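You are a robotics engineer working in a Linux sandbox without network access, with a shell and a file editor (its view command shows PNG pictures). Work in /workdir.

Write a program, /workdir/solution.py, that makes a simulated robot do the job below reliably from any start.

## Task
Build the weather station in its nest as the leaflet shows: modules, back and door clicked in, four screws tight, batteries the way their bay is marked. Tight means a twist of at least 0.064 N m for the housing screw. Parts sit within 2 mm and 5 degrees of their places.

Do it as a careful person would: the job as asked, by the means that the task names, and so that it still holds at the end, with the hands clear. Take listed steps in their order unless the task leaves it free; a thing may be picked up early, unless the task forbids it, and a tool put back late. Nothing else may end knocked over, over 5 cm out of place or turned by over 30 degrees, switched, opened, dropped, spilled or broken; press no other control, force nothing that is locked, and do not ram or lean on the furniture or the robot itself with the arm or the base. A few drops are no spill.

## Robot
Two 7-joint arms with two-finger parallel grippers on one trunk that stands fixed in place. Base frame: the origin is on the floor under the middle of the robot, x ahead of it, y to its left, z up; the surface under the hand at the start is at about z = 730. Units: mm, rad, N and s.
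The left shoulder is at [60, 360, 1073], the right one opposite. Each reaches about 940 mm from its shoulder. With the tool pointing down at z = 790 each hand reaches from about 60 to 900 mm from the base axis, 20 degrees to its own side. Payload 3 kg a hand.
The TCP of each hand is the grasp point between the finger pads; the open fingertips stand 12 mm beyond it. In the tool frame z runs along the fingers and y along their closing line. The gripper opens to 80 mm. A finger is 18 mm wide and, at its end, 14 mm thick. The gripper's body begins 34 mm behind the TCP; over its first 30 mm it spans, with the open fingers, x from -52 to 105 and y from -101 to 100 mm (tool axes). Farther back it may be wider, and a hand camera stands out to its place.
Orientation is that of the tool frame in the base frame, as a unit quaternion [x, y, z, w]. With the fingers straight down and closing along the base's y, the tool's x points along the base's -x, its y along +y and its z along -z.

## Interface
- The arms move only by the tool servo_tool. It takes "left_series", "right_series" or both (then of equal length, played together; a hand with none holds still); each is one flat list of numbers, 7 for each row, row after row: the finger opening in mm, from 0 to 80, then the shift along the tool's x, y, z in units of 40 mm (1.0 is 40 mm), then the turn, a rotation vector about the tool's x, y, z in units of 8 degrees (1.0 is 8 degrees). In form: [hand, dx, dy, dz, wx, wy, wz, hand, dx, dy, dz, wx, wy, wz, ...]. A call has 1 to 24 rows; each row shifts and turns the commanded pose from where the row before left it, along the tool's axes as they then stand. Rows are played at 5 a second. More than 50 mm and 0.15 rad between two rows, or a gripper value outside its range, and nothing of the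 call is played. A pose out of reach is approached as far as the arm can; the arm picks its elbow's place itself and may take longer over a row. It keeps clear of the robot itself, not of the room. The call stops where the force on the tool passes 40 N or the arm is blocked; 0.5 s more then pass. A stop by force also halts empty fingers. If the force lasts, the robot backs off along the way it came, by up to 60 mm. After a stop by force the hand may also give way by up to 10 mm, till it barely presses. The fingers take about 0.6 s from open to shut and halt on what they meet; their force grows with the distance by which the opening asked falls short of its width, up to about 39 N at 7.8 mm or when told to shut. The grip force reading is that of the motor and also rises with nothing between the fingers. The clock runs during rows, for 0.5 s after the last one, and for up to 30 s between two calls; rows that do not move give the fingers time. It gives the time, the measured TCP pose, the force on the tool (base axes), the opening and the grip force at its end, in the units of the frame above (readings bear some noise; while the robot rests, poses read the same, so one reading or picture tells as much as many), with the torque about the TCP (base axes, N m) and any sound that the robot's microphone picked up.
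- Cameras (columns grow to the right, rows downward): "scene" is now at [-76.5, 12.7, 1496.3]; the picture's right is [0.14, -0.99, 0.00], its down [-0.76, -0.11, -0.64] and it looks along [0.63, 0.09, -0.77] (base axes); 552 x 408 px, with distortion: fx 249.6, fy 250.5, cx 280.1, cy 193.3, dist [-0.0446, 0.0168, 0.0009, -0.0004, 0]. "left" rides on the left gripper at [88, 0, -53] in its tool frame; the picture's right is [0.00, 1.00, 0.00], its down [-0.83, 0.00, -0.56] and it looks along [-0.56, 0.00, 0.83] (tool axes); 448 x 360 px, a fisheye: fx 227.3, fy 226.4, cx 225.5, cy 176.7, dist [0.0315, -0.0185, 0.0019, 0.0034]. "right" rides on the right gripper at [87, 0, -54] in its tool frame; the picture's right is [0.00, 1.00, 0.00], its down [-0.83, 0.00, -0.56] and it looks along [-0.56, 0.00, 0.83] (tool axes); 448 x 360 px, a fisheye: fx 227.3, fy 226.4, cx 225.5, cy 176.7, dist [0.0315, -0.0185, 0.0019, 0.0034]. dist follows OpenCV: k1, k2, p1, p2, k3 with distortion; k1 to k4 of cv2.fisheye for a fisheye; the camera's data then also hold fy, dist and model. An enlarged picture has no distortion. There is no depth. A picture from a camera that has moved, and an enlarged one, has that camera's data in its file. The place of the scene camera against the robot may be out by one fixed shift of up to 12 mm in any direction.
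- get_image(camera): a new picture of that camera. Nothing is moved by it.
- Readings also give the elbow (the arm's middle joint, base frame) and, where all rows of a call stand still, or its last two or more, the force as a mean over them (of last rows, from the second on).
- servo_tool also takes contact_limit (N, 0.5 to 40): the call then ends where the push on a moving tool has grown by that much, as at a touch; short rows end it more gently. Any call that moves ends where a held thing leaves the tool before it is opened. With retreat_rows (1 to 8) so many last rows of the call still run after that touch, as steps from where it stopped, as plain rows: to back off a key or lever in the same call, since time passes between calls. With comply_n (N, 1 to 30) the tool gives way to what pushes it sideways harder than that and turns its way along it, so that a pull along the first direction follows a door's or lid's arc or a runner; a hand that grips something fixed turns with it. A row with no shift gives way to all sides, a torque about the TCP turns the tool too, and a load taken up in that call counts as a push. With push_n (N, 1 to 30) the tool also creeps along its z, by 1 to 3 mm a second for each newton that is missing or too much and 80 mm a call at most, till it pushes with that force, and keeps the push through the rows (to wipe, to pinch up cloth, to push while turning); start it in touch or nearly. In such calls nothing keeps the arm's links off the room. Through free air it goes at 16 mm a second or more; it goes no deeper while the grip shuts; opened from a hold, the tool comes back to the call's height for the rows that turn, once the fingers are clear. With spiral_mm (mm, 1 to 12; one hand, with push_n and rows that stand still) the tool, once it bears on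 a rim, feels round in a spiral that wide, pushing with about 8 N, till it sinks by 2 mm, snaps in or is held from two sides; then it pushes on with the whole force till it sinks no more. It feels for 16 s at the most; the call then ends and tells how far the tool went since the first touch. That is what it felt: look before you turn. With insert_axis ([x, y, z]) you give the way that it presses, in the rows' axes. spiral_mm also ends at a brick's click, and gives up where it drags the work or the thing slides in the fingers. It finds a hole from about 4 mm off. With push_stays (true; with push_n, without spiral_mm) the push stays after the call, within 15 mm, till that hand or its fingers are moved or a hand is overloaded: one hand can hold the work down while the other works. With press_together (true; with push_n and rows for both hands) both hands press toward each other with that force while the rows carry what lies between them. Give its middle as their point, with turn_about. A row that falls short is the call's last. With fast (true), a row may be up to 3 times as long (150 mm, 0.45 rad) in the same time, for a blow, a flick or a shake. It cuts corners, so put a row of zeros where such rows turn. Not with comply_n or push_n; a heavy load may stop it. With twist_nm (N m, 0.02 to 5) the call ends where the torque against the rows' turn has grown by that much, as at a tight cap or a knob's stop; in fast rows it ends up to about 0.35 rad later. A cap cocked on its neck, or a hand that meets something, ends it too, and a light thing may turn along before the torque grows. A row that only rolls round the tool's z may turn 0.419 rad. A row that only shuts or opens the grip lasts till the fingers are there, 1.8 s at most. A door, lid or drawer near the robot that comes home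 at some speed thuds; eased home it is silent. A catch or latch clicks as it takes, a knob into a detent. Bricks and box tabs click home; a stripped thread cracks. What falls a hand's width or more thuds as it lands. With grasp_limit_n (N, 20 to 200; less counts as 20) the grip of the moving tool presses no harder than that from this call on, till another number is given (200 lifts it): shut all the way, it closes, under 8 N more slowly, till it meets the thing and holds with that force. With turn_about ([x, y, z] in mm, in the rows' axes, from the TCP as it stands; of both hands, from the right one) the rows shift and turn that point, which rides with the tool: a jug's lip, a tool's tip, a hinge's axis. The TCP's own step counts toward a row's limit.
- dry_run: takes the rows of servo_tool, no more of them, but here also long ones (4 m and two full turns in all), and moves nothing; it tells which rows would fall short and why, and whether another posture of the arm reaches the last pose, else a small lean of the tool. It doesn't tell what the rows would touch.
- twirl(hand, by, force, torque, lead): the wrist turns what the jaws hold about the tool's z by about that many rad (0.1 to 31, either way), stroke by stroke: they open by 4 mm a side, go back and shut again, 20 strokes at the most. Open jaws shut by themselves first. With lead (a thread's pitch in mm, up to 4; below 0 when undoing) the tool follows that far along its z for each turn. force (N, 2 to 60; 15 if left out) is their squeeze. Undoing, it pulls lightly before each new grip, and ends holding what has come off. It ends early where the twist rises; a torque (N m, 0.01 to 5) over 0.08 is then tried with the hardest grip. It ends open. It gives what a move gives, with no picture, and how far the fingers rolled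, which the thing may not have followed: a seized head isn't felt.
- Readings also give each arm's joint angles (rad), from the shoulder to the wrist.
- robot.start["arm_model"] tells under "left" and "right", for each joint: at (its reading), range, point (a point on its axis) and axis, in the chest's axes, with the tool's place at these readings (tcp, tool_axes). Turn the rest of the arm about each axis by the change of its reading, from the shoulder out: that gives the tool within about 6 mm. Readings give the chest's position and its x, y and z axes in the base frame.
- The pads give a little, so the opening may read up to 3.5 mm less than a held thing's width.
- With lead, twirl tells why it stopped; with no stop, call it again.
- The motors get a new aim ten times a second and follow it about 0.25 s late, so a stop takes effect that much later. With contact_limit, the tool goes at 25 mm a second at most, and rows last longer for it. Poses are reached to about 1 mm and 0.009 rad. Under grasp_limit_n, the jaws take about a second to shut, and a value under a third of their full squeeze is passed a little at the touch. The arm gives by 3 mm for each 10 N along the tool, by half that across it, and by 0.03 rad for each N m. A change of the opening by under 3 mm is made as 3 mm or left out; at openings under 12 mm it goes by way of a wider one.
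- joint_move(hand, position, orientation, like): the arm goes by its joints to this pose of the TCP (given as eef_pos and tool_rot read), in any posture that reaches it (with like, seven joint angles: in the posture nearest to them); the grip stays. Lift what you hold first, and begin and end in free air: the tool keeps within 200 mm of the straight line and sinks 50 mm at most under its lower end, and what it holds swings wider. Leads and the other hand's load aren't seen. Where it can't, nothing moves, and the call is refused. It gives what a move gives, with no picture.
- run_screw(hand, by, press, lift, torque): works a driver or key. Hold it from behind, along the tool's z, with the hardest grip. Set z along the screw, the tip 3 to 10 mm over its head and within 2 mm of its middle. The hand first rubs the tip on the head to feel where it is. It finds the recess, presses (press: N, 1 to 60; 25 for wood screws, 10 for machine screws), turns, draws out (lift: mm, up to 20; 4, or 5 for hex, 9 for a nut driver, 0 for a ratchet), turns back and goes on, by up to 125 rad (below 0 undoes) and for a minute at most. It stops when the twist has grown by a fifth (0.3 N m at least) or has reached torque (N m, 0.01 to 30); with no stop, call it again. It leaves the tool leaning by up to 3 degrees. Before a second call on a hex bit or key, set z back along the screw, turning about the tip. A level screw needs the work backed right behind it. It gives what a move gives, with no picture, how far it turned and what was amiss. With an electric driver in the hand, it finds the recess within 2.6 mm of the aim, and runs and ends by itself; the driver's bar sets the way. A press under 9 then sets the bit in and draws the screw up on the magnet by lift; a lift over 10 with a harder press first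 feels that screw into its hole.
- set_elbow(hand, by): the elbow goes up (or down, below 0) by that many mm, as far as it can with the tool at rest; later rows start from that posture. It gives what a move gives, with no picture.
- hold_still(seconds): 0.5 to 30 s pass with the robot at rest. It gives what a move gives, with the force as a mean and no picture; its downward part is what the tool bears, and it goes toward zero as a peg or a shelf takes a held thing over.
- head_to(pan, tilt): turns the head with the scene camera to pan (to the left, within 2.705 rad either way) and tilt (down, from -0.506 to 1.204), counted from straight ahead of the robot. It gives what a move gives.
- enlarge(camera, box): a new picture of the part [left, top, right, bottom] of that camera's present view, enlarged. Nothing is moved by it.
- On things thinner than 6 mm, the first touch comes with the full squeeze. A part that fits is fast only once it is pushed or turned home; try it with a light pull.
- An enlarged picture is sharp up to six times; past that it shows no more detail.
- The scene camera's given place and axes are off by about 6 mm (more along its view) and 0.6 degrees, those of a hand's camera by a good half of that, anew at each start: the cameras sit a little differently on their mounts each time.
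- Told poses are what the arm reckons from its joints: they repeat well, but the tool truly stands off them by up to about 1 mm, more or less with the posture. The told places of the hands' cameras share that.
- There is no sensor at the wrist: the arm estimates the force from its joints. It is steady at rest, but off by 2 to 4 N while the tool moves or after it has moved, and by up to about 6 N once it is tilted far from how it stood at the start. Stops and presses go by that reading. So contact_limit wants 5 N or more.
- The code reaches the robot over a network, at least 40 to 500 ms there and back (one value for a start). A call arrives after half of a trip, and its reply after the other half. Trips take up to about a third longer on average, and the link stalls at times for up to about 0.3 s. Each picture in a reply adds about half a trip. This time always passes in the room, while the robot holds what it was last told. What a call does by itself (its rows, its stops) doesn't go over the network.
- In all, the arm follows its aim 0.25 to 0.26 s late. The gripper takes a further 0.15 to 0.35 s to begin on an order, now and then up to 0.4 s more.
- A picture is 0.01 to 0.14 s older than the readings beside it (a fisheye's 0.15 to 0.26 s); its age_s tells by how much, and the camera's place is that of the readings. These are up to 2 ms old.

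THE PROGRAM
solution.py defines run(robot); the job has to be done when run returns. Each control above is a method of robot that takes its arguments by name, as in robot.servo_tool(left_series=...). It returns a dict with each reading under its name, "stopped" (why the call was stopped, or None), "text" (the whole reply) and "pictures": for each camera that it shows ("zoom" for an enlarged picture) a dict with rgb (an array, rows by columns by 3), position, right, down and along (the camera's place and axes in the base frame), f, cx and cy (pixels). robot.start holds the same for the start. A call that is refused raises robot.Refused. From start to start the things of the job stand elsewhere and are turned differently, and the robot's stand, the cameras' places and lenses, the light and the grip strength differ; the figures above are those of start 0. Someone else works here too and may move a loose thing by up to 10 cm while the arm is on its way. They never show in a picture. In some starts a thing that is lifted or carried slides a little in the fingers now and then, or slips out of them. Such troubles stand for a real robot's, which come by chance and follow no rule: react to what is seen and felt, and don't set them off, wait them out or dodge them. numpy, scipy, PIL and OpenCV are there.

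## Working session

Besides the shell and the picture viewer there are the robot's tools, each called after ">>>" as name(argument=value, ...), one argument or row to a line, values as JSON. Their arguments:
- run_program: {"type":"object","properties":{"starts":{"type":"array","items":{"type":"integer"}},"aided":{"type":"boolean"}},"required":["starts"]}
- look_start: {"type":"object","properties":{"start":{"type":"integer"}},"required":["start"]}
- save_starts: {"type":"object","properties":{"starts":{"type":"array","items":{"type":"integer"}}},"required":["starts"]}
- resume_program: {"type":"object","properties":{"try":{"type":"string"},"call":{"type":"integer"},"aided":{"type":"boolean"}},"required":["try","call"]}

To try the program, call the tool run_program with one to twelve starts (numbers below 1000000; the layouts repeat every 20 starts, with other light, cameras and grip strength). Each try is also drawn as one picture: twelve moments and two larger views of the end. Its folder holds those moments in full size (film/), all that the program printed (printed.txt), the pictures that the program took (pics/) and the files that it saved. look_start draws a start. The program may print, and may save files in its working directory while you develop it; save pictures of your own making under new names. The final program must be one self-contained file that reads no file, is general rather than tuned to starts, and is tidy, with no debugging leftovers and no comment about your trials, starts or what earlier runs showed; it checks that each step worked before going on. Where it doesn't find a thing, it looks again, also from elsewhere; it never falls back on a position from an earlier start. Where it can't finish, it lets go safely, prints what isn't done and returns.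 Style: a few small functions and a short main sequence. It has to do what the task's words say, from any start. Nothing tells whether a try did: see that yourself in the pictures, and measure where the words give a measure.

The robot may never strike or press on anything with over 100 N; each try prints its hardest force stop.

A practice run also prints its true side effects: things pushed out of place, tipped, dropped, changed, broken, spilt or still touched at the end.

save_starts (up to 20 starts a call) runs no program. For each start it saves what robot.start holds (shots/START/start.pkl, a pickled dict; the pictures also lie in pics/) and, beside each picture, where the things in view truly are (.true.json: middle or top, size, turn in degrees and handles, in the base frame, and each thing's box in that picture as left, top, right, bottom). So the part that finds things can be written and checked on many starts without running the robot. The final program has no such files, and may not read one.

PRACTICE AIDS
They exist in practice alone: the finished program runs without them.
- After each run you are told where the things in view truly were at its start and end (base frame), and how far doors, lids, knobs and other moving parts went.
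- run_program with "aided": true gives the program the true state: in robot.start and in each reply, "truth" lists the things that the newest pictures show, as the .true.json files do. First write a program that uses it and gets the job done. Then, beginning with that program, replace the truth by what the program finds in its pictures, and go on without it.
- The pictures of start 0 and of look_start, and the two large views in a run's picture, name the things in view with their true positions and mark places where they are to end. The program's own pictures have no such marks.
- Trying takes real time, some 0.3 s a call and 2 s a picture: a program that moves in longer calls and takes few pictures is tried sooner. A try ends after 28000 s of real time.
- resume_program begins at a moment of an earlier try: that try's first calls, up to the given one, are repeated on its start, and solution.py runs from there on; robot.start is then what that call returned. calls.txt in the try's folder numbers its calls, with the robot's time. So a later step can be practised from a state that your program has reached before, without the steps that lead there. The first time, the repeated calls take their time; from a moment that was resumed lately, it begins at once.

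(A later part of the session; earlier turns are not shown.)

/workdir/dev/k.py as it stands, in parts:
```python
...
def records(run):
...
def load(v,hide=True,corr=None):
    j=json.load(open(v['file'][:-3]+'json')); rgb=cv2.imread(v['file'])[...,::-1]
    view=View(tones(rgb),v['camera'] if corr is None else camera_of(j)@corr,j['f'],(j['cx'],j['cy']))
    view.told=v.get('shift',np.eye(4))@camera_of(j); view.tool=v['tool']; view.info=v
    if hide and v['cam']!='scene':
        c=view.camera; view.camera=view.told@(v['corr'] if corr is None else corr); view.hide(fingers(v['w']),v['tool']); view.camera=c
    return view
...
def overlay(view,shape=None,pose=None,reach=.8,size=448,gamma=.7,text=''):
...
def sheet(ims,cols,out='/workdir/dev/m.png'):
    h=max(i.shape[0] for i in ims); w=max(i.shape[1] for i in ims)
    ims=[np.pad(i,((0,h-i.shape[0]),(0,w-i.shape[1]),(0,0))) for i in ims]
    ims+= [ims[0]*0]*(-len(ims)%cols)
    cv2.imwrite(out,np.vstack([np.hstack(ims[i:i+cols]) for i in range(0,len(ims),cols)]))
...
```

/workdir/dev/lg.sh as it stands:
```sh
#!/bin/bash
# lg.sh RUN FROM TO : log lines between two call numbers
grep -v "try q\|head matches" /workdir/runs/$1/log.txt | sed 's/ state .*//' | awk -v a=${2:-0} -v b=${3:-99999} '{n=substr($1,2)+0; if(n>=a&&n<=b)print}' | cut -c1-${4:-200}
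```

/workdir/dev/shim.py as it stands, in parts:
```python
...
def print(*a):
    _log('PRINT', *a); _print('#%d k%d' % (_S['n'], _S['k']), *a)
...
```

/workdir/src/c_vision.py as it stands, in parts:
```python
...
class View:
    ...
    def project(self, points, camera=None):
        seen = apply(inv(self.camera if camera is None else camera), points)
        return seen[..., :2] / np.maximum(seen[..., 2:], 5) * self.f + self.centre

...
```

```bash
cd /workdir && dev/lg.sh 046_start4 180 790 230
```

```text
#186 281s   fit take BACKLIGHT q0.98 moved [0.2 0.  0.1] [-0.2 -0.1 -0.2] [650.  250.  746.2] lean[0.1 0.3] yaw-0.1 TRUE d=[ 0.  -0.3  0.7] yaw-90.0 tilt0
#192 290s   lower left left -0.6 err [ 0.4  0.6 -0.6] [0.  0.3 0.1] [650.4 245.9 758.1] lean[-0.   0.3] yaw-90 F [-1.0, -0.7, 0.5]
#193 292s   gripped left backlight fit w 42.2 slip [-0.5  0.  -0.5] [0.  0.1 0. ]
#195 294s   fit check_load BACKLIGHT q0.92 moved [-0.2 -0.1  0.5] [-0.  -0.1 -0.2]
#195 294s     slip [-0.7 -0.1  0. ] [-0.  -0.  -0.2] w 42.2 TRUE d=[ 0.  -0.5  0.5] yaw-90.0 tilt0
#197 297s   fit check_load BACKLIGHT q0.75 moved [-0.  -0.  -0.9] [-0.   0.7  0. ]
#197 297s     slip [-0.7 -0.1 -0.8] [-0.1  0.7 -0.1] w 42.2 TRUE d=[ 0.  -0.7  0.4] yaw-90.0 tilt0
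#203 305s   lower left left 2.3 err [ 0.3 -0.3  2.4] [-0.1 -0.1  0. ] [668.3 -14.3 771.3] lean[-0.7  0.1] yaw-90 F [0.8, -0.7, 0.3]
#214 320s   fit locate FRONT q0.79 moved [-0.  -0.1  0. ] [-0.1  0.1 -0.1] [667.8 -25.3 745.2] lean[-0.1  0.2] yaw-0.0 TRUE d=[-0.2 -0.2  1.6] yaw-90.0 tilt0
#214 320s   fit is_seated BACKLIGHT q0.96 moved [-0.1 -0.5  0.4] [ 0.4 -0.1  0.3] [667.7 -10.7 752.1] lean[0.4 0.1] yaw0.3 TRUE d=[-0.3 -1.   0.6] yaw-90.0 tilt0
#214 320s   SEATED True
#214 320s MOUNT 2 speaker
#227 337s   hand matches 0.28[807. 475.] 0.27[807. 419.] 0.18[857. 438.] 0.17[857. 459.]
#231 342s   identify left SPEAKER q0.08 [809.3 476.6 732.1] lean[-2.8 10.7] yaw6.1 TRUE d=[137.5 861.9  -6.5] yaw-90.0 tilt0
#235 348s   identify left SPEAKER q0.20 [821.3 418.3 727.1] lean[  7.1 -24.3] yaw17.3 TRUE d=[145.6 802.6 -12. ] yaw-90.0 tilt0
#237 352s   hand matches 0.27[807. 477.] 0.22[731. 591.] 0.22[807. 421.] 0.21[729. 551.]
#241 357s   identify left SPEAKER q0.11 [810.  477.8 734. ] lean[-1.7  4.4] yaw-1.9 TRUE d=[137.5 863.   -4.5] yaw-90.0 tilt0
#245 364s   identify left SPEAKER q0.00 [730.5 591.  738. ] lean[0. 0.] yaw0.0 TRUE d=[ 57.5 976.   -0.5] yaw-90.0 tilt0
#247 370s   hand matches 0.19[648.  83.] 0.17[698.  54.] 0.17[645.  40.] 0.16[700.  23.]
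#251 375s   identify left SPEAKER q0.20 [650.3  83.1 741.7] lean[-1.9 -6.2] yaw-2.4 TRUE d=[-23.4 468.3   3.2] yaw-90.0 tilt0
#254 385s   hand matches 0.19[508. -78.] 0.17[ 658. -140.] 0.17[ 641. -135.] 0.17[632. -81.]
#258 391s   identify right SPEAKER q0.09 [506.  -78.6 731.5] lean[-0.6 16.8] yaw1.8 TRUE d=[-165.2  306.4   -7.3] yaw-90.0 tilt0
#260 395s   hand matches 0.18[696. -77.] 0.18[ 700. -136.] 0.16[691.  23.] 0.15[692.  -3.]
#264 401s   identify right SPEAKER q0.10 [697.1 -77.6 736.9] lean[ 7.1 10. ] yaw-3.7 TRUE d=[ 25.2 306.6  -1.8] yaw-90.0 tilt0
#266 405s   hand matches 0.19[ 632. -130.] 0.15[ 657. -138.] 0.11[ 569. -282.] 0.10[ 514. -203.]
#270 411s   identify right SPEAKER q0.22 [ 630.7 -129.8  731.5] lean[-3.   7.7] yaw4.4 TRUE d=[-41.4 255.6  -7.1] yaw-90.0 tilt0
#272 415s   hand matches 0.18[ 766. -241.] 0.16[ 857. -218.] 0.14[ 680. -138.] 0.13[ 885. -194.]
#276 420s   identify right SPEAKER q0.13 [ 764.  -241.3  739.2] lean[-0.9  6.4] yaw-2.6 TRUE d=[ 91.7 143.8   0.7] yaw-90.0 tilt0
#279 430s   hand matches 0.23[644.  85.]
#283 436s   identify left SPEAKER q0.13 [651.1  80.9 726.3] lean[ 3.  -8.5] yaw19.9 TRUE d=[-22.9 465.5 -12.3] yaw-90.0 tilt0
#285 440s   hand matches 0.19[680.  88.] 0.14[887. 191.] 0.13[788. 304.] 0.11[734. 146.]
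#289 446s   identify left SPEAKER q0.15 [680.   90.4 737.1] lean[10.2  4.3] yaw23.9 TRUE d=[  7.5 474.3  -1.5] yaw-90.0 tilt0
#292 454s   hand matches 0.14[ 668. -387.] 0.12[ 576. -430.] 0.11[ 600. -433.] 0.11[ 442. -350.]
#294 458s   hand matches 0.23[ 670. -382.] 0.22[ 871. -557.] 0.19[ 872. -481.] 0.15[ 797. -481.]
#298 463s   identify right SPEAKER q0.88 [ 672.9 -385.5  738.5] lean[-0.4 -0.7] yaw6.5 TRUE d=[-0.2 -0.4 -0. ] yaw-90.0 tilt0
#302 470s   fit locate FRONT q0.71 moved [ 0.1 -0.1 -0.1] [ 0.1 -0.1 -0. ] [667.9 -25.3 745.1] lean[0.1 0.1] yaw-0.1 TRUE d=[-0.1 -0.3  1.5] yaw-90.0 tilt0
#302 470s  TAKE speaker fit right pitch 0 placer right twist 6 stretch 536
#307 477s   fit take SPEAKER q0.87 moved [-0.   0.1  0.1] [ 0.5  0.2 -0.5] [ 672.8 -385.3  738.6] lean[ 0.1 -0.5] yaw36.0 TRUE d=[-0.2 -0.3  0.1] yaw-90.0 tilt0
#316 490s   lower right left 0.6 err [ 0.2 -0.4  0.6] [ 0.2 -0.2  0. ] [ 673.  -385.7  760.4] lean[ 0.2 -0.2] yaw36 F [-2.4, 0.6, 1.9]
#317 492s   gripped right speaker fit w 12.6 slip [-0.1  0.   0.5] [ 0.  -0.2  0. ]
#319 493s   fit check_load SPEAKER q0.89 moved [-0.1  0.4 -0.2] [ 0.1  1.  -0. ]
#319 493s     slip [-0.2  0.4  0.3] [ 0.1  0.8 -0. ] w 12.6 TRUE d=[-0.7 -0.8  0.4] yaw-90.0 tilt0
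#321 497s   fit check_load SPEAKER q0.86 moved [0.1 0.1 0. ] [-0.   0.2 -0. ]
#321 497s     slip [-0.1  0.5  0.4] [ 0.  1. -0.] w 12.6 TRUE d=[-0.5 -0.5  0.2] yaw-126.0 tilt0
#328 506s   lower right left 2.4 err [-0.1  0.2  2.5] [ 0.  -0.2 -0. ] [ 667.4 -121.7  771.6] lean[ 0.1 -1. ] yaw-0 F [0.1, -1.6, 0.9]
#335 515s   fit locate FRONT q0.80 moved [ 0.3  0.6 -0.1] [ 0. -0. -0.] [668.2 -24.7 745. ] lean[0.1 0.1] yaw-0.1 TRUE d=[ 0.3 -0.7  1.4] yaw-90.0 tilt0
#335 515s   fit is_seated SPEAKER q0.80 moved [-0.2 -0.8  0.4] [-0.9 -1.1 -0. ] [ 668.1 -121.6  749.3] lean[-0.8 -1. ] yaw-0.1 TRUE d=[-0.  -0.5 -0.2] yaw-126.0 tilt0
#335 515s   SEATED True
#335 515s MOUNT 3 main board
#349 532s   hand matches 0.26[ 654. -131.] 0.21[540. -17.] 0.19[654.  75.] 0.17[565.  75.]
#357 544s   identify right BOARD q0.08 [ 647.4 -128.6  746.9] lean[5.9 1.4] yaw-81.7 TRUE d=[-120.5  165.8    0.7] yaw-90.0 tilt0
#365 558s   identify right BOARD q0.00 [540.4 -17.5 738. ] lean[0. 0.] yaw144.0 TRUE d=[-227.6  277.5   -8.2] yaw-90.0 tilt0
#368 570s   hand matches 0.24[672.  75.] 0.18[764. 185.] 0.15[561.  78.]
#376 580s   identify left BOARD q0.11 [671.6  74.2 736. ] lean[ 1.  -4.3] yaw1.8 TRUE d=[-96.9 369.1 -10.2] yaw-90.0 tilt0
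#378 587s   hand matches 0.23[761. 383.] 0.16[754. 291.]
#386 598s   identify left BOARD q0.00 [761.1 383.1 738. ] lean[0. 0.] yaw-152.0 TRUE d=[ -6.9 678.1  -8.2] yaw-90.0 tilt0
#389 610s   hand matches 0.24[ 654. -131.] 0.21[540. -17.] 0.18[672.  89.] 0.16[565.  79.]
#397 622s   identify right BOARD q0.10 [ 647.5 -127.5  746.5] lean[12.4  2.8] yaw-74.9 TRUE d=[-120.3  166.3    0.1] yaw-90.0 tilt0
#405 636s   identify right BOARD q0.00 [540.4 -17.5 738. ] lean[0. 0.] yaw144.0 TRUE d=[-227.6  277.5   -8.2] yaw-90.0 tilt0
#407 642s   hand matches 0.23[668.  85.] 0.22[ 664. -100.] 0.20[892.  75.] 0.14[881. -36.]
#415 654s   identify right BOARD q0.09 [667.5  85.8 742.1] lean[-1.2 -7.9] yaw-4.0 TRUE d=[-101.3  380.9   -4.2] yaw-90.0 tilt0
#423 667s   identify right BOARD q0.10 [664.4 -97.2 748.4] lean[ 7.  -3.5] yaw-177.2 TRUE d=[-103.9  197.1    2.1] yaw-90.0 tilt0
#425 673s   hand matches 0.20[ 650. -131.] 0.17[ 586. -305.] 0.15[ 448. -358.] 0.13[ 451. -223.]
#433 685s   identify right BOARD q0.08 [ 658.4 -123.   730.5] lean[ -3.6 -12.4] yaw81.6 TRUE d=[-110.8  172.4  -15.9] yaw-90.0 tilt0
#435 691s   hand matches 0.37[ 771. -298.] 0.19[ 892. -181.] 0.16[ 689. -131.]
#443 703s   identify right BOARD q0.80 [ 768.  -295.1  745.8] lean[-0.1  0.2] yaw-0.1 TRUE d=[-0.  -0.1 -0.5] yaw-90.0 tilt0
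#451 717s   fit locate FRONT q0.85 moved [-0.2 -0.   0.2] [-0.1  0.   0.1] [668.  -24.8 745.2] lean[-0.   0.1] yaw-0.0 TRUE d=[ 0.  -0.7  1.6] yaw-90.0 tilt0
#451 717s  TAKE main board fit right pitch 0 placer right twist 38 stretch 635
#460 731s   fit take BOARD q0.89 moved [-0.1 -0.1  0. ] [ 0.1 -0.1  0.2] [ 767.9 -295.2  745.8] lean[-0.1  0.1] yaw0.1 TRUE d=[-0.1 -0.2 -0.4] yaw-90.0 tilt0
#469 744s   lower right left -0.2 err [-0.4  0.9 -0.2] [-0.4  0.1  0.2] [ 767.5 -268.2  760.6] lean[-0.4  0.1] yaw90 F [-1.5, -1.7, 1.9]
#470 745s   gripped right main board fit w 17.2 slip [ 0.8  0.  -0.1] [ 0.  -0.3  0. ]
#472 747s   fit check_load BOARD q0.89 moved [-0.1  0.3 -0.3] [-0.1 -0.1  0.4]
#472 747s     slip [ 0.7  0.1 -0.4] [-0.1 -0.4  0.4] w 17.2 TRUE d=[-0.7 -0.9  0.2] yaw-90.0 tilt0
#474 751s   fit check_load BOARD q0.89 moved [-0.   0.1  0. ] [ 0.1 -0.  -0.1]
#474 751s     slip [ 0.7  0.2 -0.4] [-0.1 -0.5  0.3] w 17.2 TRUE d=[-0.6 -0.2  0. ] yaw-90.0 tilt0
#482 761s   lower right left 1.6 err [-0.  -0.4  1.6] [ 0.1 -0.3  0.1] [668.3  -1.5 772. ] lean[-0.4 -0.2] yaw90 F [-0.2, -1.5, 1.1]
#493 776s   fit locate FRONT q0.83 moved [ 0.3 -0.2 -0.3] [-0.1 -0.1  0.1] [668.3 -25.  744.9] lean[-0.1  0. ] yaw0.1 TRUE d=[0.3 0.1 1.3] yaw-90.0 tilt0
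#493 776s   fit is_seated BOARD q0.85 moved [ 0.4 -0.4  0.5] [ 0.  -0.2  0.2] [668.7 -28.5 757.6] lean[-0.  -0.2] yaw0.2 TRUE d=[-0.3 -0.5  0.3] yaw-90.0 tilt0
#493 776s   SEATED True
#493 776s MOUNT 4 key block
#506 792s   hand matches 0.56[ 643. -337.] 0.10[ 703. -244.]
#510 798s   identify right KEYS q0.80 [ 644.2 -337.3  737.5] lean[ 0.6 -2. ] yaw91.0 TRUE d=[-0.1 -0.4 -1. ] yaw-179.0 tilt0
#514 805s   fit locate BOARD q0.85 moved [ 0.4 -0.4  0.3] [ 0.  -0.   0.1] [668.7 -28.6 757.4] lean[-0.1  0. ] yaw0.2 TRUE d=[-0.3 -0.6  0.2] yaw-90.0 tilt0
#514 805s  TAKE key block fit right pitch 0 placer right twist 46 stretch 509
#519 814s   fit take KEYS q0.95 moved [-0.1  0.1  0.3] [-0.9 -1.2 -0.3] [ 644.4 -337.4  737.8] lean[-0.3 -3.2] yaw-89.3 TRUE d=[-0.2 -0.3 -0.7] yaw-179.0 tilt0
#531 830s   lower right left 0.2 err [0.3 0.  0.2] [-0.   0.   0.2] [ 644.4 -337.3  756. ] lean[ 0. -0.] yaw1 F [-1.5, 1.3, 2.3]
#532 832s   gripped right key block fit w 39.2 slip [0.3 0.  0.3] [ 0.  -3.2  0. ]
#534 834s   fit check_load KEYS q0.95 moved [-0.5  0.4 -0.2] [ 0.2 -4.3  0. ]
#534 834s     slip [-0.5  0.4  0. ] [ 0.2 -7.5  0. ] w 39.2 TRUE d=[-0.2 -0.7 -0.1] yaw-179.0 tilt0
#536 838s   fit check_load KEYS q0.88 moved [ 0.1  0.1 -0. ] [ 0.1  0.7 -0. ]
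#536 838s     slip [-0.3  0.4  0.1] [ 0.2 -6.8 -0. ] w 39.2 TRUE d=[-0.7  0.  -0.4] yaw-89.0 tilt7
#543 848s   lower right left 1.8 err [0.4 0.  1.8] [ 0.1 -0.1 -0.1] [669.6 -26.4 777.3] lean[-6.8  0.2] yaw90 F [-3.1, 1.9, 4.4]
#550 856s   fit locate BOARD q0.75 moved [ 0.4 -0.8  0.1] [ 0.  -0.  -0.2] [669.2 -29.4 757.6] lean[-0.1 -0. ] yaw-0.0 TRUE d=[ 0.2 -0.4  0.3] yaw-90.0 tilt0
#550 856s   fit is_seated KEYS q0.65 moved [-0.2 -0.3  0.5] [-0.4  1.1  1. ] [668.8 -28.8 759.6] lean[-0.5  1.1] yaw0.9 TRUE d=[-0.  -0.7  0.1] yaw-89.0 tilt0
#550 856s   SEATED True
#550 856s MOUNT 5 radio module
#563 873s   hand matches 0.33[803. 331.] 0.31[805. 300.] 0.27[877. 442.] 0.20[808. 241.]
#567 878s   identify left RADIO q0.20 [806.  331.1 735.1] lean[-0.4 -2.9] yaw-0.2 TRUE d=[  6.6 332.2  -3.1] yaw-24.0 tilt0
#571 884s   identify left RADIO q0.31 [805.5 304.6 750.9] lean[  0.4 -21. ] yaw0.1 TRUE d=[  4.1 305.5  12.2] yaw-24.0 tilt0
#574 894s   hand matches 0.23[ 468. -166.] 0.23[ 468. -151.] 0.23[ 468. -132.] 0.23[463.  33.]
#578 900s   identify right RADIO q0.14 [ 469.  -170.9  731.2] lean[1.6 2.7] yaw0.9 TRUE d=[-329.7 -170.1   -7. ] yaw-24.0 tilt0
#582 906s   identify right RADIO q0.15 [ 468.6 -153.7  733.6] lean[1.4 0.6] yaw0.6 TRUE d=[-330.3 -152.9   -4.7] yaw-24.0 tilt0
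#584 909s   hand matches 0.24[463.  62.] 0.24[ 468. -124.] 0.22[463. -30.] 0.22[523. -22.]
#588 915s   identify right RADIO q0.29 [460.3  58.6 745.8] lean[-0.4 -7.6] yaw-90.1 TRUE d=[-339.6   59.7    7.5] yaw-24.0 tilt0
#592 922s   identify right RADIO q0.15 [ 468.9 -127.6  733.6] lean[2.2 0.2] yaw1.1 TRUE d=[-330.  -126.8   -4.7] yaw-24.0 tilt0
#594 925s   hand matches 0.25[471.  88.] 0.23[471.  51.] 0.22[471. -32.] 0.22[ 673. -132.]
#598 931s   identify right RADIO q0.09 [469.9  94.2 724.5] lean[2.4 0. ] yaw10.7 TRUE d=[-329.    94.9  -13.7] yaw-24.0 tilt0
#602 937s   identify right RADIO q0.12 [471.4  52.  724.4] lean[ 0.1 -5.7] yaw0.3 TRUE d=[-328.3   53.   -13.9] yaw-24.0 tilt0
#604 942s   hand matches 0.37[799.  -2.] 0.27[701.  67.] 0.26[ 709. -108.] 0.26[709. -84.]
#608 946s   identify right RADIO q0.84 [800.8  -0.5 735.8] lean[ 0.3 -2.3] yaw65.8 TRUE d=[ 1.5  0.4 -2.4] yaw-24.0 tilt0
#610 953s  TAKE radio module fit left pitch -10 placer None twist 47 stretch 711
#615 962s   fit take RADIO q0.75 moved [-0.9 -1.1  0.7] [0.1 1.6 0.1] [799.7  -1.6 736.5] lean[ 0.5 -0.7] yaw65.8 TRUE d=[ 0.6 -0.7 -1.8] yaw-24.0 tilt0
#625 976s   lower left left 1.0 err [ 0.4 -1.   1.6] [ 0.2 -0.3 -0.1] [798.1  -1.8 756.5] lean[-3.9 -9.4] yaw-24 F [0.8, -0.8, -1.0]
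#626 978s   gripped left radio module fit w 29.0 slip [1.3 0.  2.9] [0.  9.7 0. ]
#628 980s   fit check_load RADIO q0.63 moved [-0.2 -0.1 -0.5] [-0.  -0.4  0. ]
#628 980s     slip [ 1.  -0.1  2.4] [-0.1  9.3  0. ] w 29.0 TRUE d=[ 1.1 -1.3 -1.6] yaw-24.0 tilt0
#635 991s   lower left left 0.9 err [0.3 0.3 0.9] [ 0.2 -0.1 -0.4] [519.6 149.1 756.5] lean[-8.6 -3.2] yaw-70 F [-1.4, 0.4, 2.6]
#639 998s   hand matches 0.26[468.  94.] 0.26[468. 124.] 0.26[468. 139.] 0.24[468. 227.]
#643 1003s   identify left RADIO q0.12 [469.1  95.5 733.2] lean[-3.1  2.1] yaw-1.3 TRUE d=[-50.7 -53.1  -5.1] yaw-70.0 tilt0
#647 1009s   identify left RADIO q0.12 [467.3 125.  732.6] lean[-1.4  9.3] yaw-0.8 TRUE d=[-51.6 -23.8  -5.8] yaw-70.0 tilt0
#660 1025s   hand matches 0.37[803. 332.] 0.28[877. 443.] 0.21[738. 369.] 0.20[807. 248.]
#664 1031s   identify left RADIO q0.22 [805.9 332.2 735.1] lean[-3.4 -2.9] yaw-0.6 TRUE d=[285.5 183.6  -3.2] yaw-70.0 tilt0
#668 1037s   identify left RADIO q0.34 [872.9 442.  737.3] lean[-2.3 13.2] yaw-2.1 TRUE d=[354.4 293.3  -1.1] yaw-70.0 tilt0
#671 1046s   hand matches 0.24[469. -98.] 0.24[ 469. -167.] 0.23[ 469. -134.] 0.23[468.  32.]
#675 1052s   identify right RADIO q0.15 [ 469.3 -100.1  735.3] lean[ 2.8 -2.8] yaw1.1 TRUE d=[ -51.1 -249.4   -2.9] yaw-70.0 tilt0
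#679 1058s   identify right RADIO q0.18 [ 470.1 -171.9  732.6] lean[ 0.9 -2.9] yaw0.6 TRUE d=[ -50.3 -321.    -5.7] yaw-70.0 tilt0
#681 1062s   hand matches 0.24[463.  77.] 0.23[ 468. -128.] 0.22[ 463. -102.] 0.22[523. -22.]
#685 1068s   identify right RADIO q0.21 [459.8  71.7 749.5] lean[  3.3 -11.2] yaw-89.9 TRUE d=[-61.5 -77.7  11.1] yaw-70.0 tilt0
#689 1074s   identify right RADIO q0.17 [ 467.4 -133.7  734.1] lean[1.4 4.2] yaw0.7 TRUE d=[ -52.2 -282.9   -4.1] yaw-70.0 tilt0
#691 1078s   hand matches 0.25[471.  88.] 0.23[471. -36.] 0.23[ 471. -104.] 0.23[ 673. -132.]
#695 1084s   identify right RADIO q0.11 [469.9  95.1 724.7] lean[3.2 0.2] yaw12.0 TRUE d=[-50.1 -54.3 -13.6] yaw-70.0 tilt0
#699 1090s   identify right RADIO q0.15 [469.2 -39.9 737. ] lean[ 0.6 -2.9] yaw0.6 TRUE d=[ -51.1 -188.9   -1.2] yaw-70.0 tilt0
#701 1095s   hand matches 0.24[708. -84.] 0.24[701.  66.] 0.24[ 709. -107.] 0.22[701.  88.]
#705 1100s   identify right RADIO q0.25 [710.3 -83.8 736.7] lean[-1.5 -2.1] yaw89.6 TRUE d=[ 190.1 -232.6   -1.5] yaw-70.0 tilt0
#709 1106s   identify right RADIO q0.32 [695.5  62.1 748.6] lean[ 1.3 21.7] yaw95.3 TRUE d=[178.  -87.1   9.9] yaw-70.0 tilt0
#711 1111s   hand matches 0.26[ 600. -259.] 0.25[ 472. -139.] 0.23[ 472. -284.] 0.23[ 470. -349.]
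#715 1116s   identify right RADIO q0.25 [ 600.6 -257.1  737.3] lean[0.1 0.1] yaw-0.3 TRUE d=[  80.7 -406.1   -1. ] yaw-70.0 tilt0
#719 1123s   identify right RADIO q0.22 [ 470.5 -133.4  733.6] lean[ 0.8 -5.9] yaw0.1 TRUE d=[ -50.1 -282.5   -4.7] yaw-70.0 tilt0
#721 1128s   hand matches 0.17[ 711. -261.] 0.16[ 665. -156.] 0.16[ 716. -276.] 0.15[ 761. -251.]
#724 1137s   hand matches 0.23[471. 176.] 0.23[471. 130.] 0.22[470. 220.] 0.22[471. 101.]
#728 1142s   identify left RADIO q0.17 [473.1 179.  744.3] lean[-0.9  8.2] yaw-0.4 TRUE d=[-45.9  30.1   6. ] yaw-70.0 tilt0
#732 1148s   identify left RADIO q0.23 [470. 136. 751.] lean[-7.3  7.8] yaw-5.1 TRUE d=[-49.1 -12.1  12.6] yaw-70.0 tilt0
#734 1152s   hand matches 0.31[808. 308.] 0.22[811. 257.] 0.22[726. 146.] 0.20[736. 308.]
#738 1158s   identify left RADIO q0.23 [805.1 302.1 751.9] lean[-10.3 -19.4] yaw-2.0 TRUE d=[282.9 154.3  13.1] yaw-70.0 tilt0
#742 1164s   identify left RADIO q0.10 [810.7 257.8 740. ] lean[-1.   2.2] yaw-0.9 TRUE d=[290.9 109.    1.7] yaw-70.0 tilt0
#745 1173s   hand matches 0.25[ 475. -440.] 0.24[ 471. -357.] 0.22[ 534. -381.] 0.21[ 534. -352.]
#749 1178s   identify right RADIO q0.17 [ 472.8 -443.5  736.8] lean[ 1.3 -1.2] yaw179.7 TRUE d=[ -47.3 -592.6   -1.5] yaw-70.0 tilt0
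#753 1184s   identify right RADIO q0.15 [ 472.4 -356.6  744.3] lean[ -0.3 -17. ] yaw0.2 TRUE d=[ -49.6 -505.5    5.7] yaw-70.0 tilt0
#755 1189s   hand matches 0.21[ 797. -488.] 0.18[ 826. -508.] 0.17[ 865. -477.] 0.16[ 863. -565.]
#756 1191s     servo_tool right  [834.1, -470.0, 839.2] F [-6.4, 1.5, 1.9] right joints allow a turn about the tool's z of: [2.094, -3.84] | stops so far: 1, the hardest at 152 N | stopped in row 4 (right hand): the force on the t
#756 1191s PRINT Trying again: the right hand was stopped: stopped in row 4 (right hand): the force on the tool passed its limit at 152 N (the readings are from after the stop); the commanded pose is now the measured one.
#756 1191s MOUNT 5 radio module
#757 1196s     servo_tool right  [381.8, -520.5, 954.4] F [-2.1, -0.1, 0.3] right joints allow a turn about the tool's z of: [3.84, -3.491] | stops so far: 1, the hardest at 152 N
#758 1197s     servo_tool right  [380.0, -519.7, 950.7] F [-2.3, -1.0, 2.6] right joints allow a turn about the tool's z of: [3.84, -3.491] | stops so far: 1, the hardest at 152 N
#769 1208s     servo_tool left  [814.8, 332.0, 894.4] F [0.3, -0.2, -0.5] left joints allow a turn about the tool's z of: [4.014, -2.094] | stops so far: 1, the hardest at 152 N
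#770 1208s   hand matches 0.38[803. 331.] 0.28[877. 442.] 0.22[737. 369.] 0.22[807. 244.]
#771 1211s     servo_tool left  [850.9, 354.5, 825.4] F [1.1, -0.1, -1.3] left joints allow a turn about the tool's z of: [3.84, -2.094] | stops so far: 1, the hardest at 152 N
#773 1213s     servo_tool left  [804.1, 330.8, 804.9] F [0.6, 0.3, -1.2] left joints allow a turn about the tool's z of: [4.014, -2.269] | stops so far: 1, the hardest at 152 N
#774 1213s   identify left RADIO q0.20 [805.7 331.7 735.3] lean[ 2.4 -2.5] yaw0.2 TRUE d=[285.4 182.4  -2.9] yaw-70.0 tilt0
#775 1217s     servo_tool left  [850.2, 462.4, 825.7] F [0.2, 0.3, -0.9] left joints allow a turn about the tool's z of: [3.84, -2.094] | stops so far: 1, the hardest at 152 N
#777 1219s     servo_tool left  [851.9, 438.9, 804.4] F [-0.3, 0.1, -0.9] left joints allow a turn about the tool's z of: [3.84, -2.094] | stops so far: 1, the hardest at 152 N
#778 1219s   identify left RADIO q0.43 [872.6 442.4 740. ] lean[-0.5  6.7] yaw-0.8 TRUE d=[353.4 293.4   1.7] yaw-70.0 tilt0
#778 1219s PRINT Stopped, because the radio module lies where no hand can take it. Not done: the inner parts and the back; the screws; the batteries and the door.
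#779 1225s     servo_tool left  [379.7, 517.2, 950.3] F [-0.1, 0.3, -0.9] left joints allow a turn about the tool's z of: [3.491, -3.84] | stops so far: 1, the hardest at 152 N
#779 1225s PRINT real 904 s, cpu 73 s, sim 1225 s
```

View /workdir/runs/046_start4/film.png

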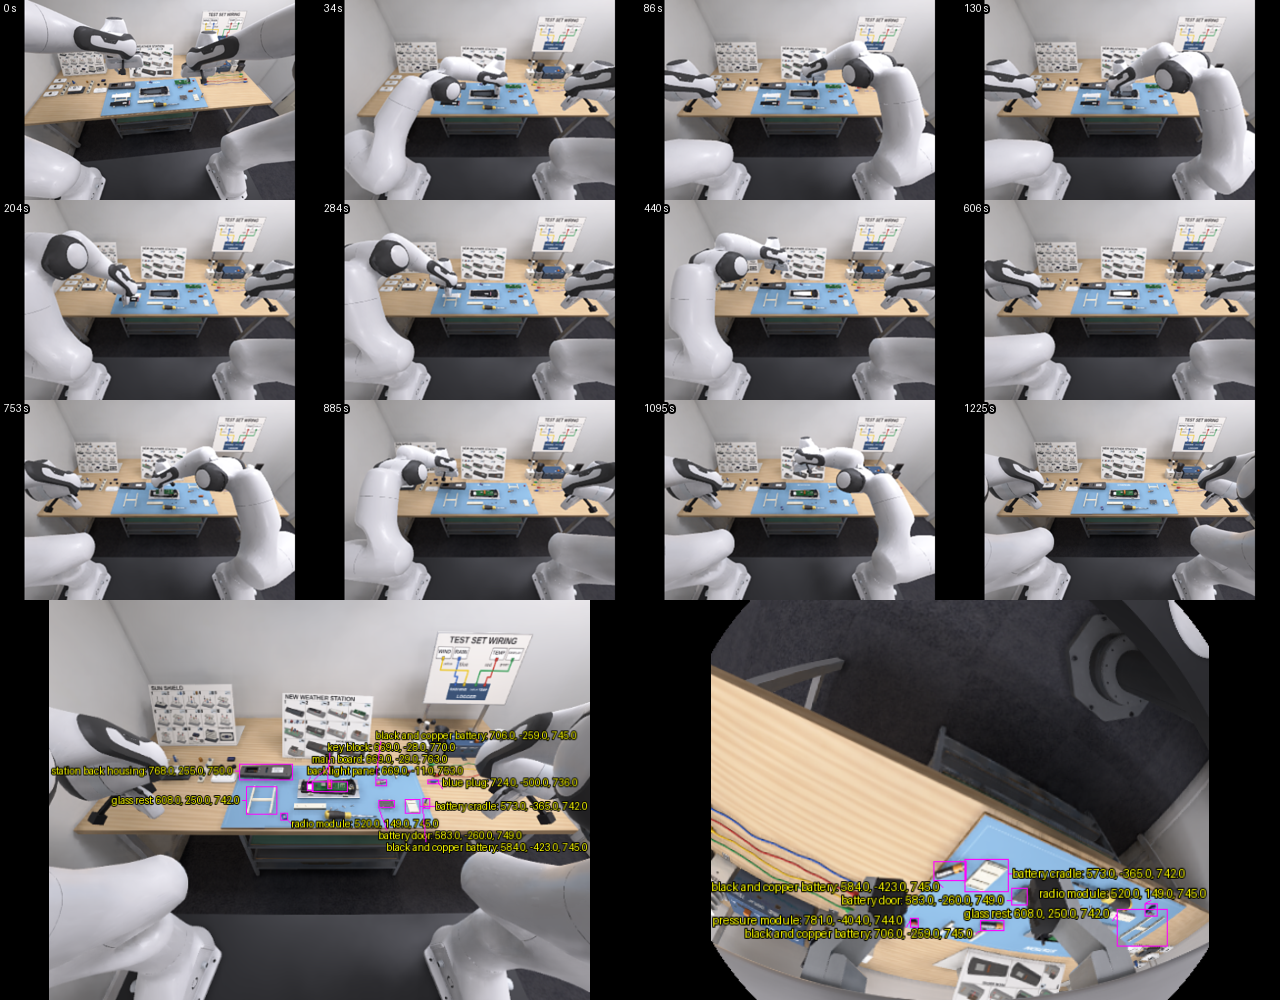

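```bash
cd /workdir/dev && python3 - <<'E'
from k import *
R=records('046_start4')
ims=[]
for r in R:
    if r['who']=='matches' and r['n'] in (755,294,227,770) or (r['who']=='matches' and r['views'][0]['cam']=='scene' and 759<=r['n']<=768 and abs(r['guess'][1]+25)>400 and r['guess'][0]>700):
        v=load(r['views'][0],hide=False); print(r['n'],v.camera[:3,3],r['guess']); im=overlay(v,size=560,gamma=.9,text=str(r['n']))
        for x in range(-200,301,100):
            for y in range(-700,701,100):
                u=v.project(np.array([668+x,-25+y,730.]))*560/v.image.shape[0]
                if (abs(u)<1000).all(): cv2.circle(im,tuple(np.int32(u)),2,(0,0,255),-1); cv2.putText(im,'%d,%d'%(x,y),tuple(np.int32(u)),0,.35,(0,0,200),1)
        ims.append(im)
sheet(ims,3)
E
```

```text
227 [727.35 414.84 946.48] [809.12 419.92 744.5 ]
294 [ 695.14 -454.66  941.15] [ 777.42 -465.36  738.34]
755 [ 697.18 -454.85  941.86] [ 778.9  -466.33  738.87]
766 [ -76.3    -5.99 1503.  ] [ 778.9  -466.33  738.87]
768 [ -76.3    -5.99 1503.  ] [779.44 413.66 737.94]
770 [733.87 337.25 944.77] [815.24 332.7  744.75]
```

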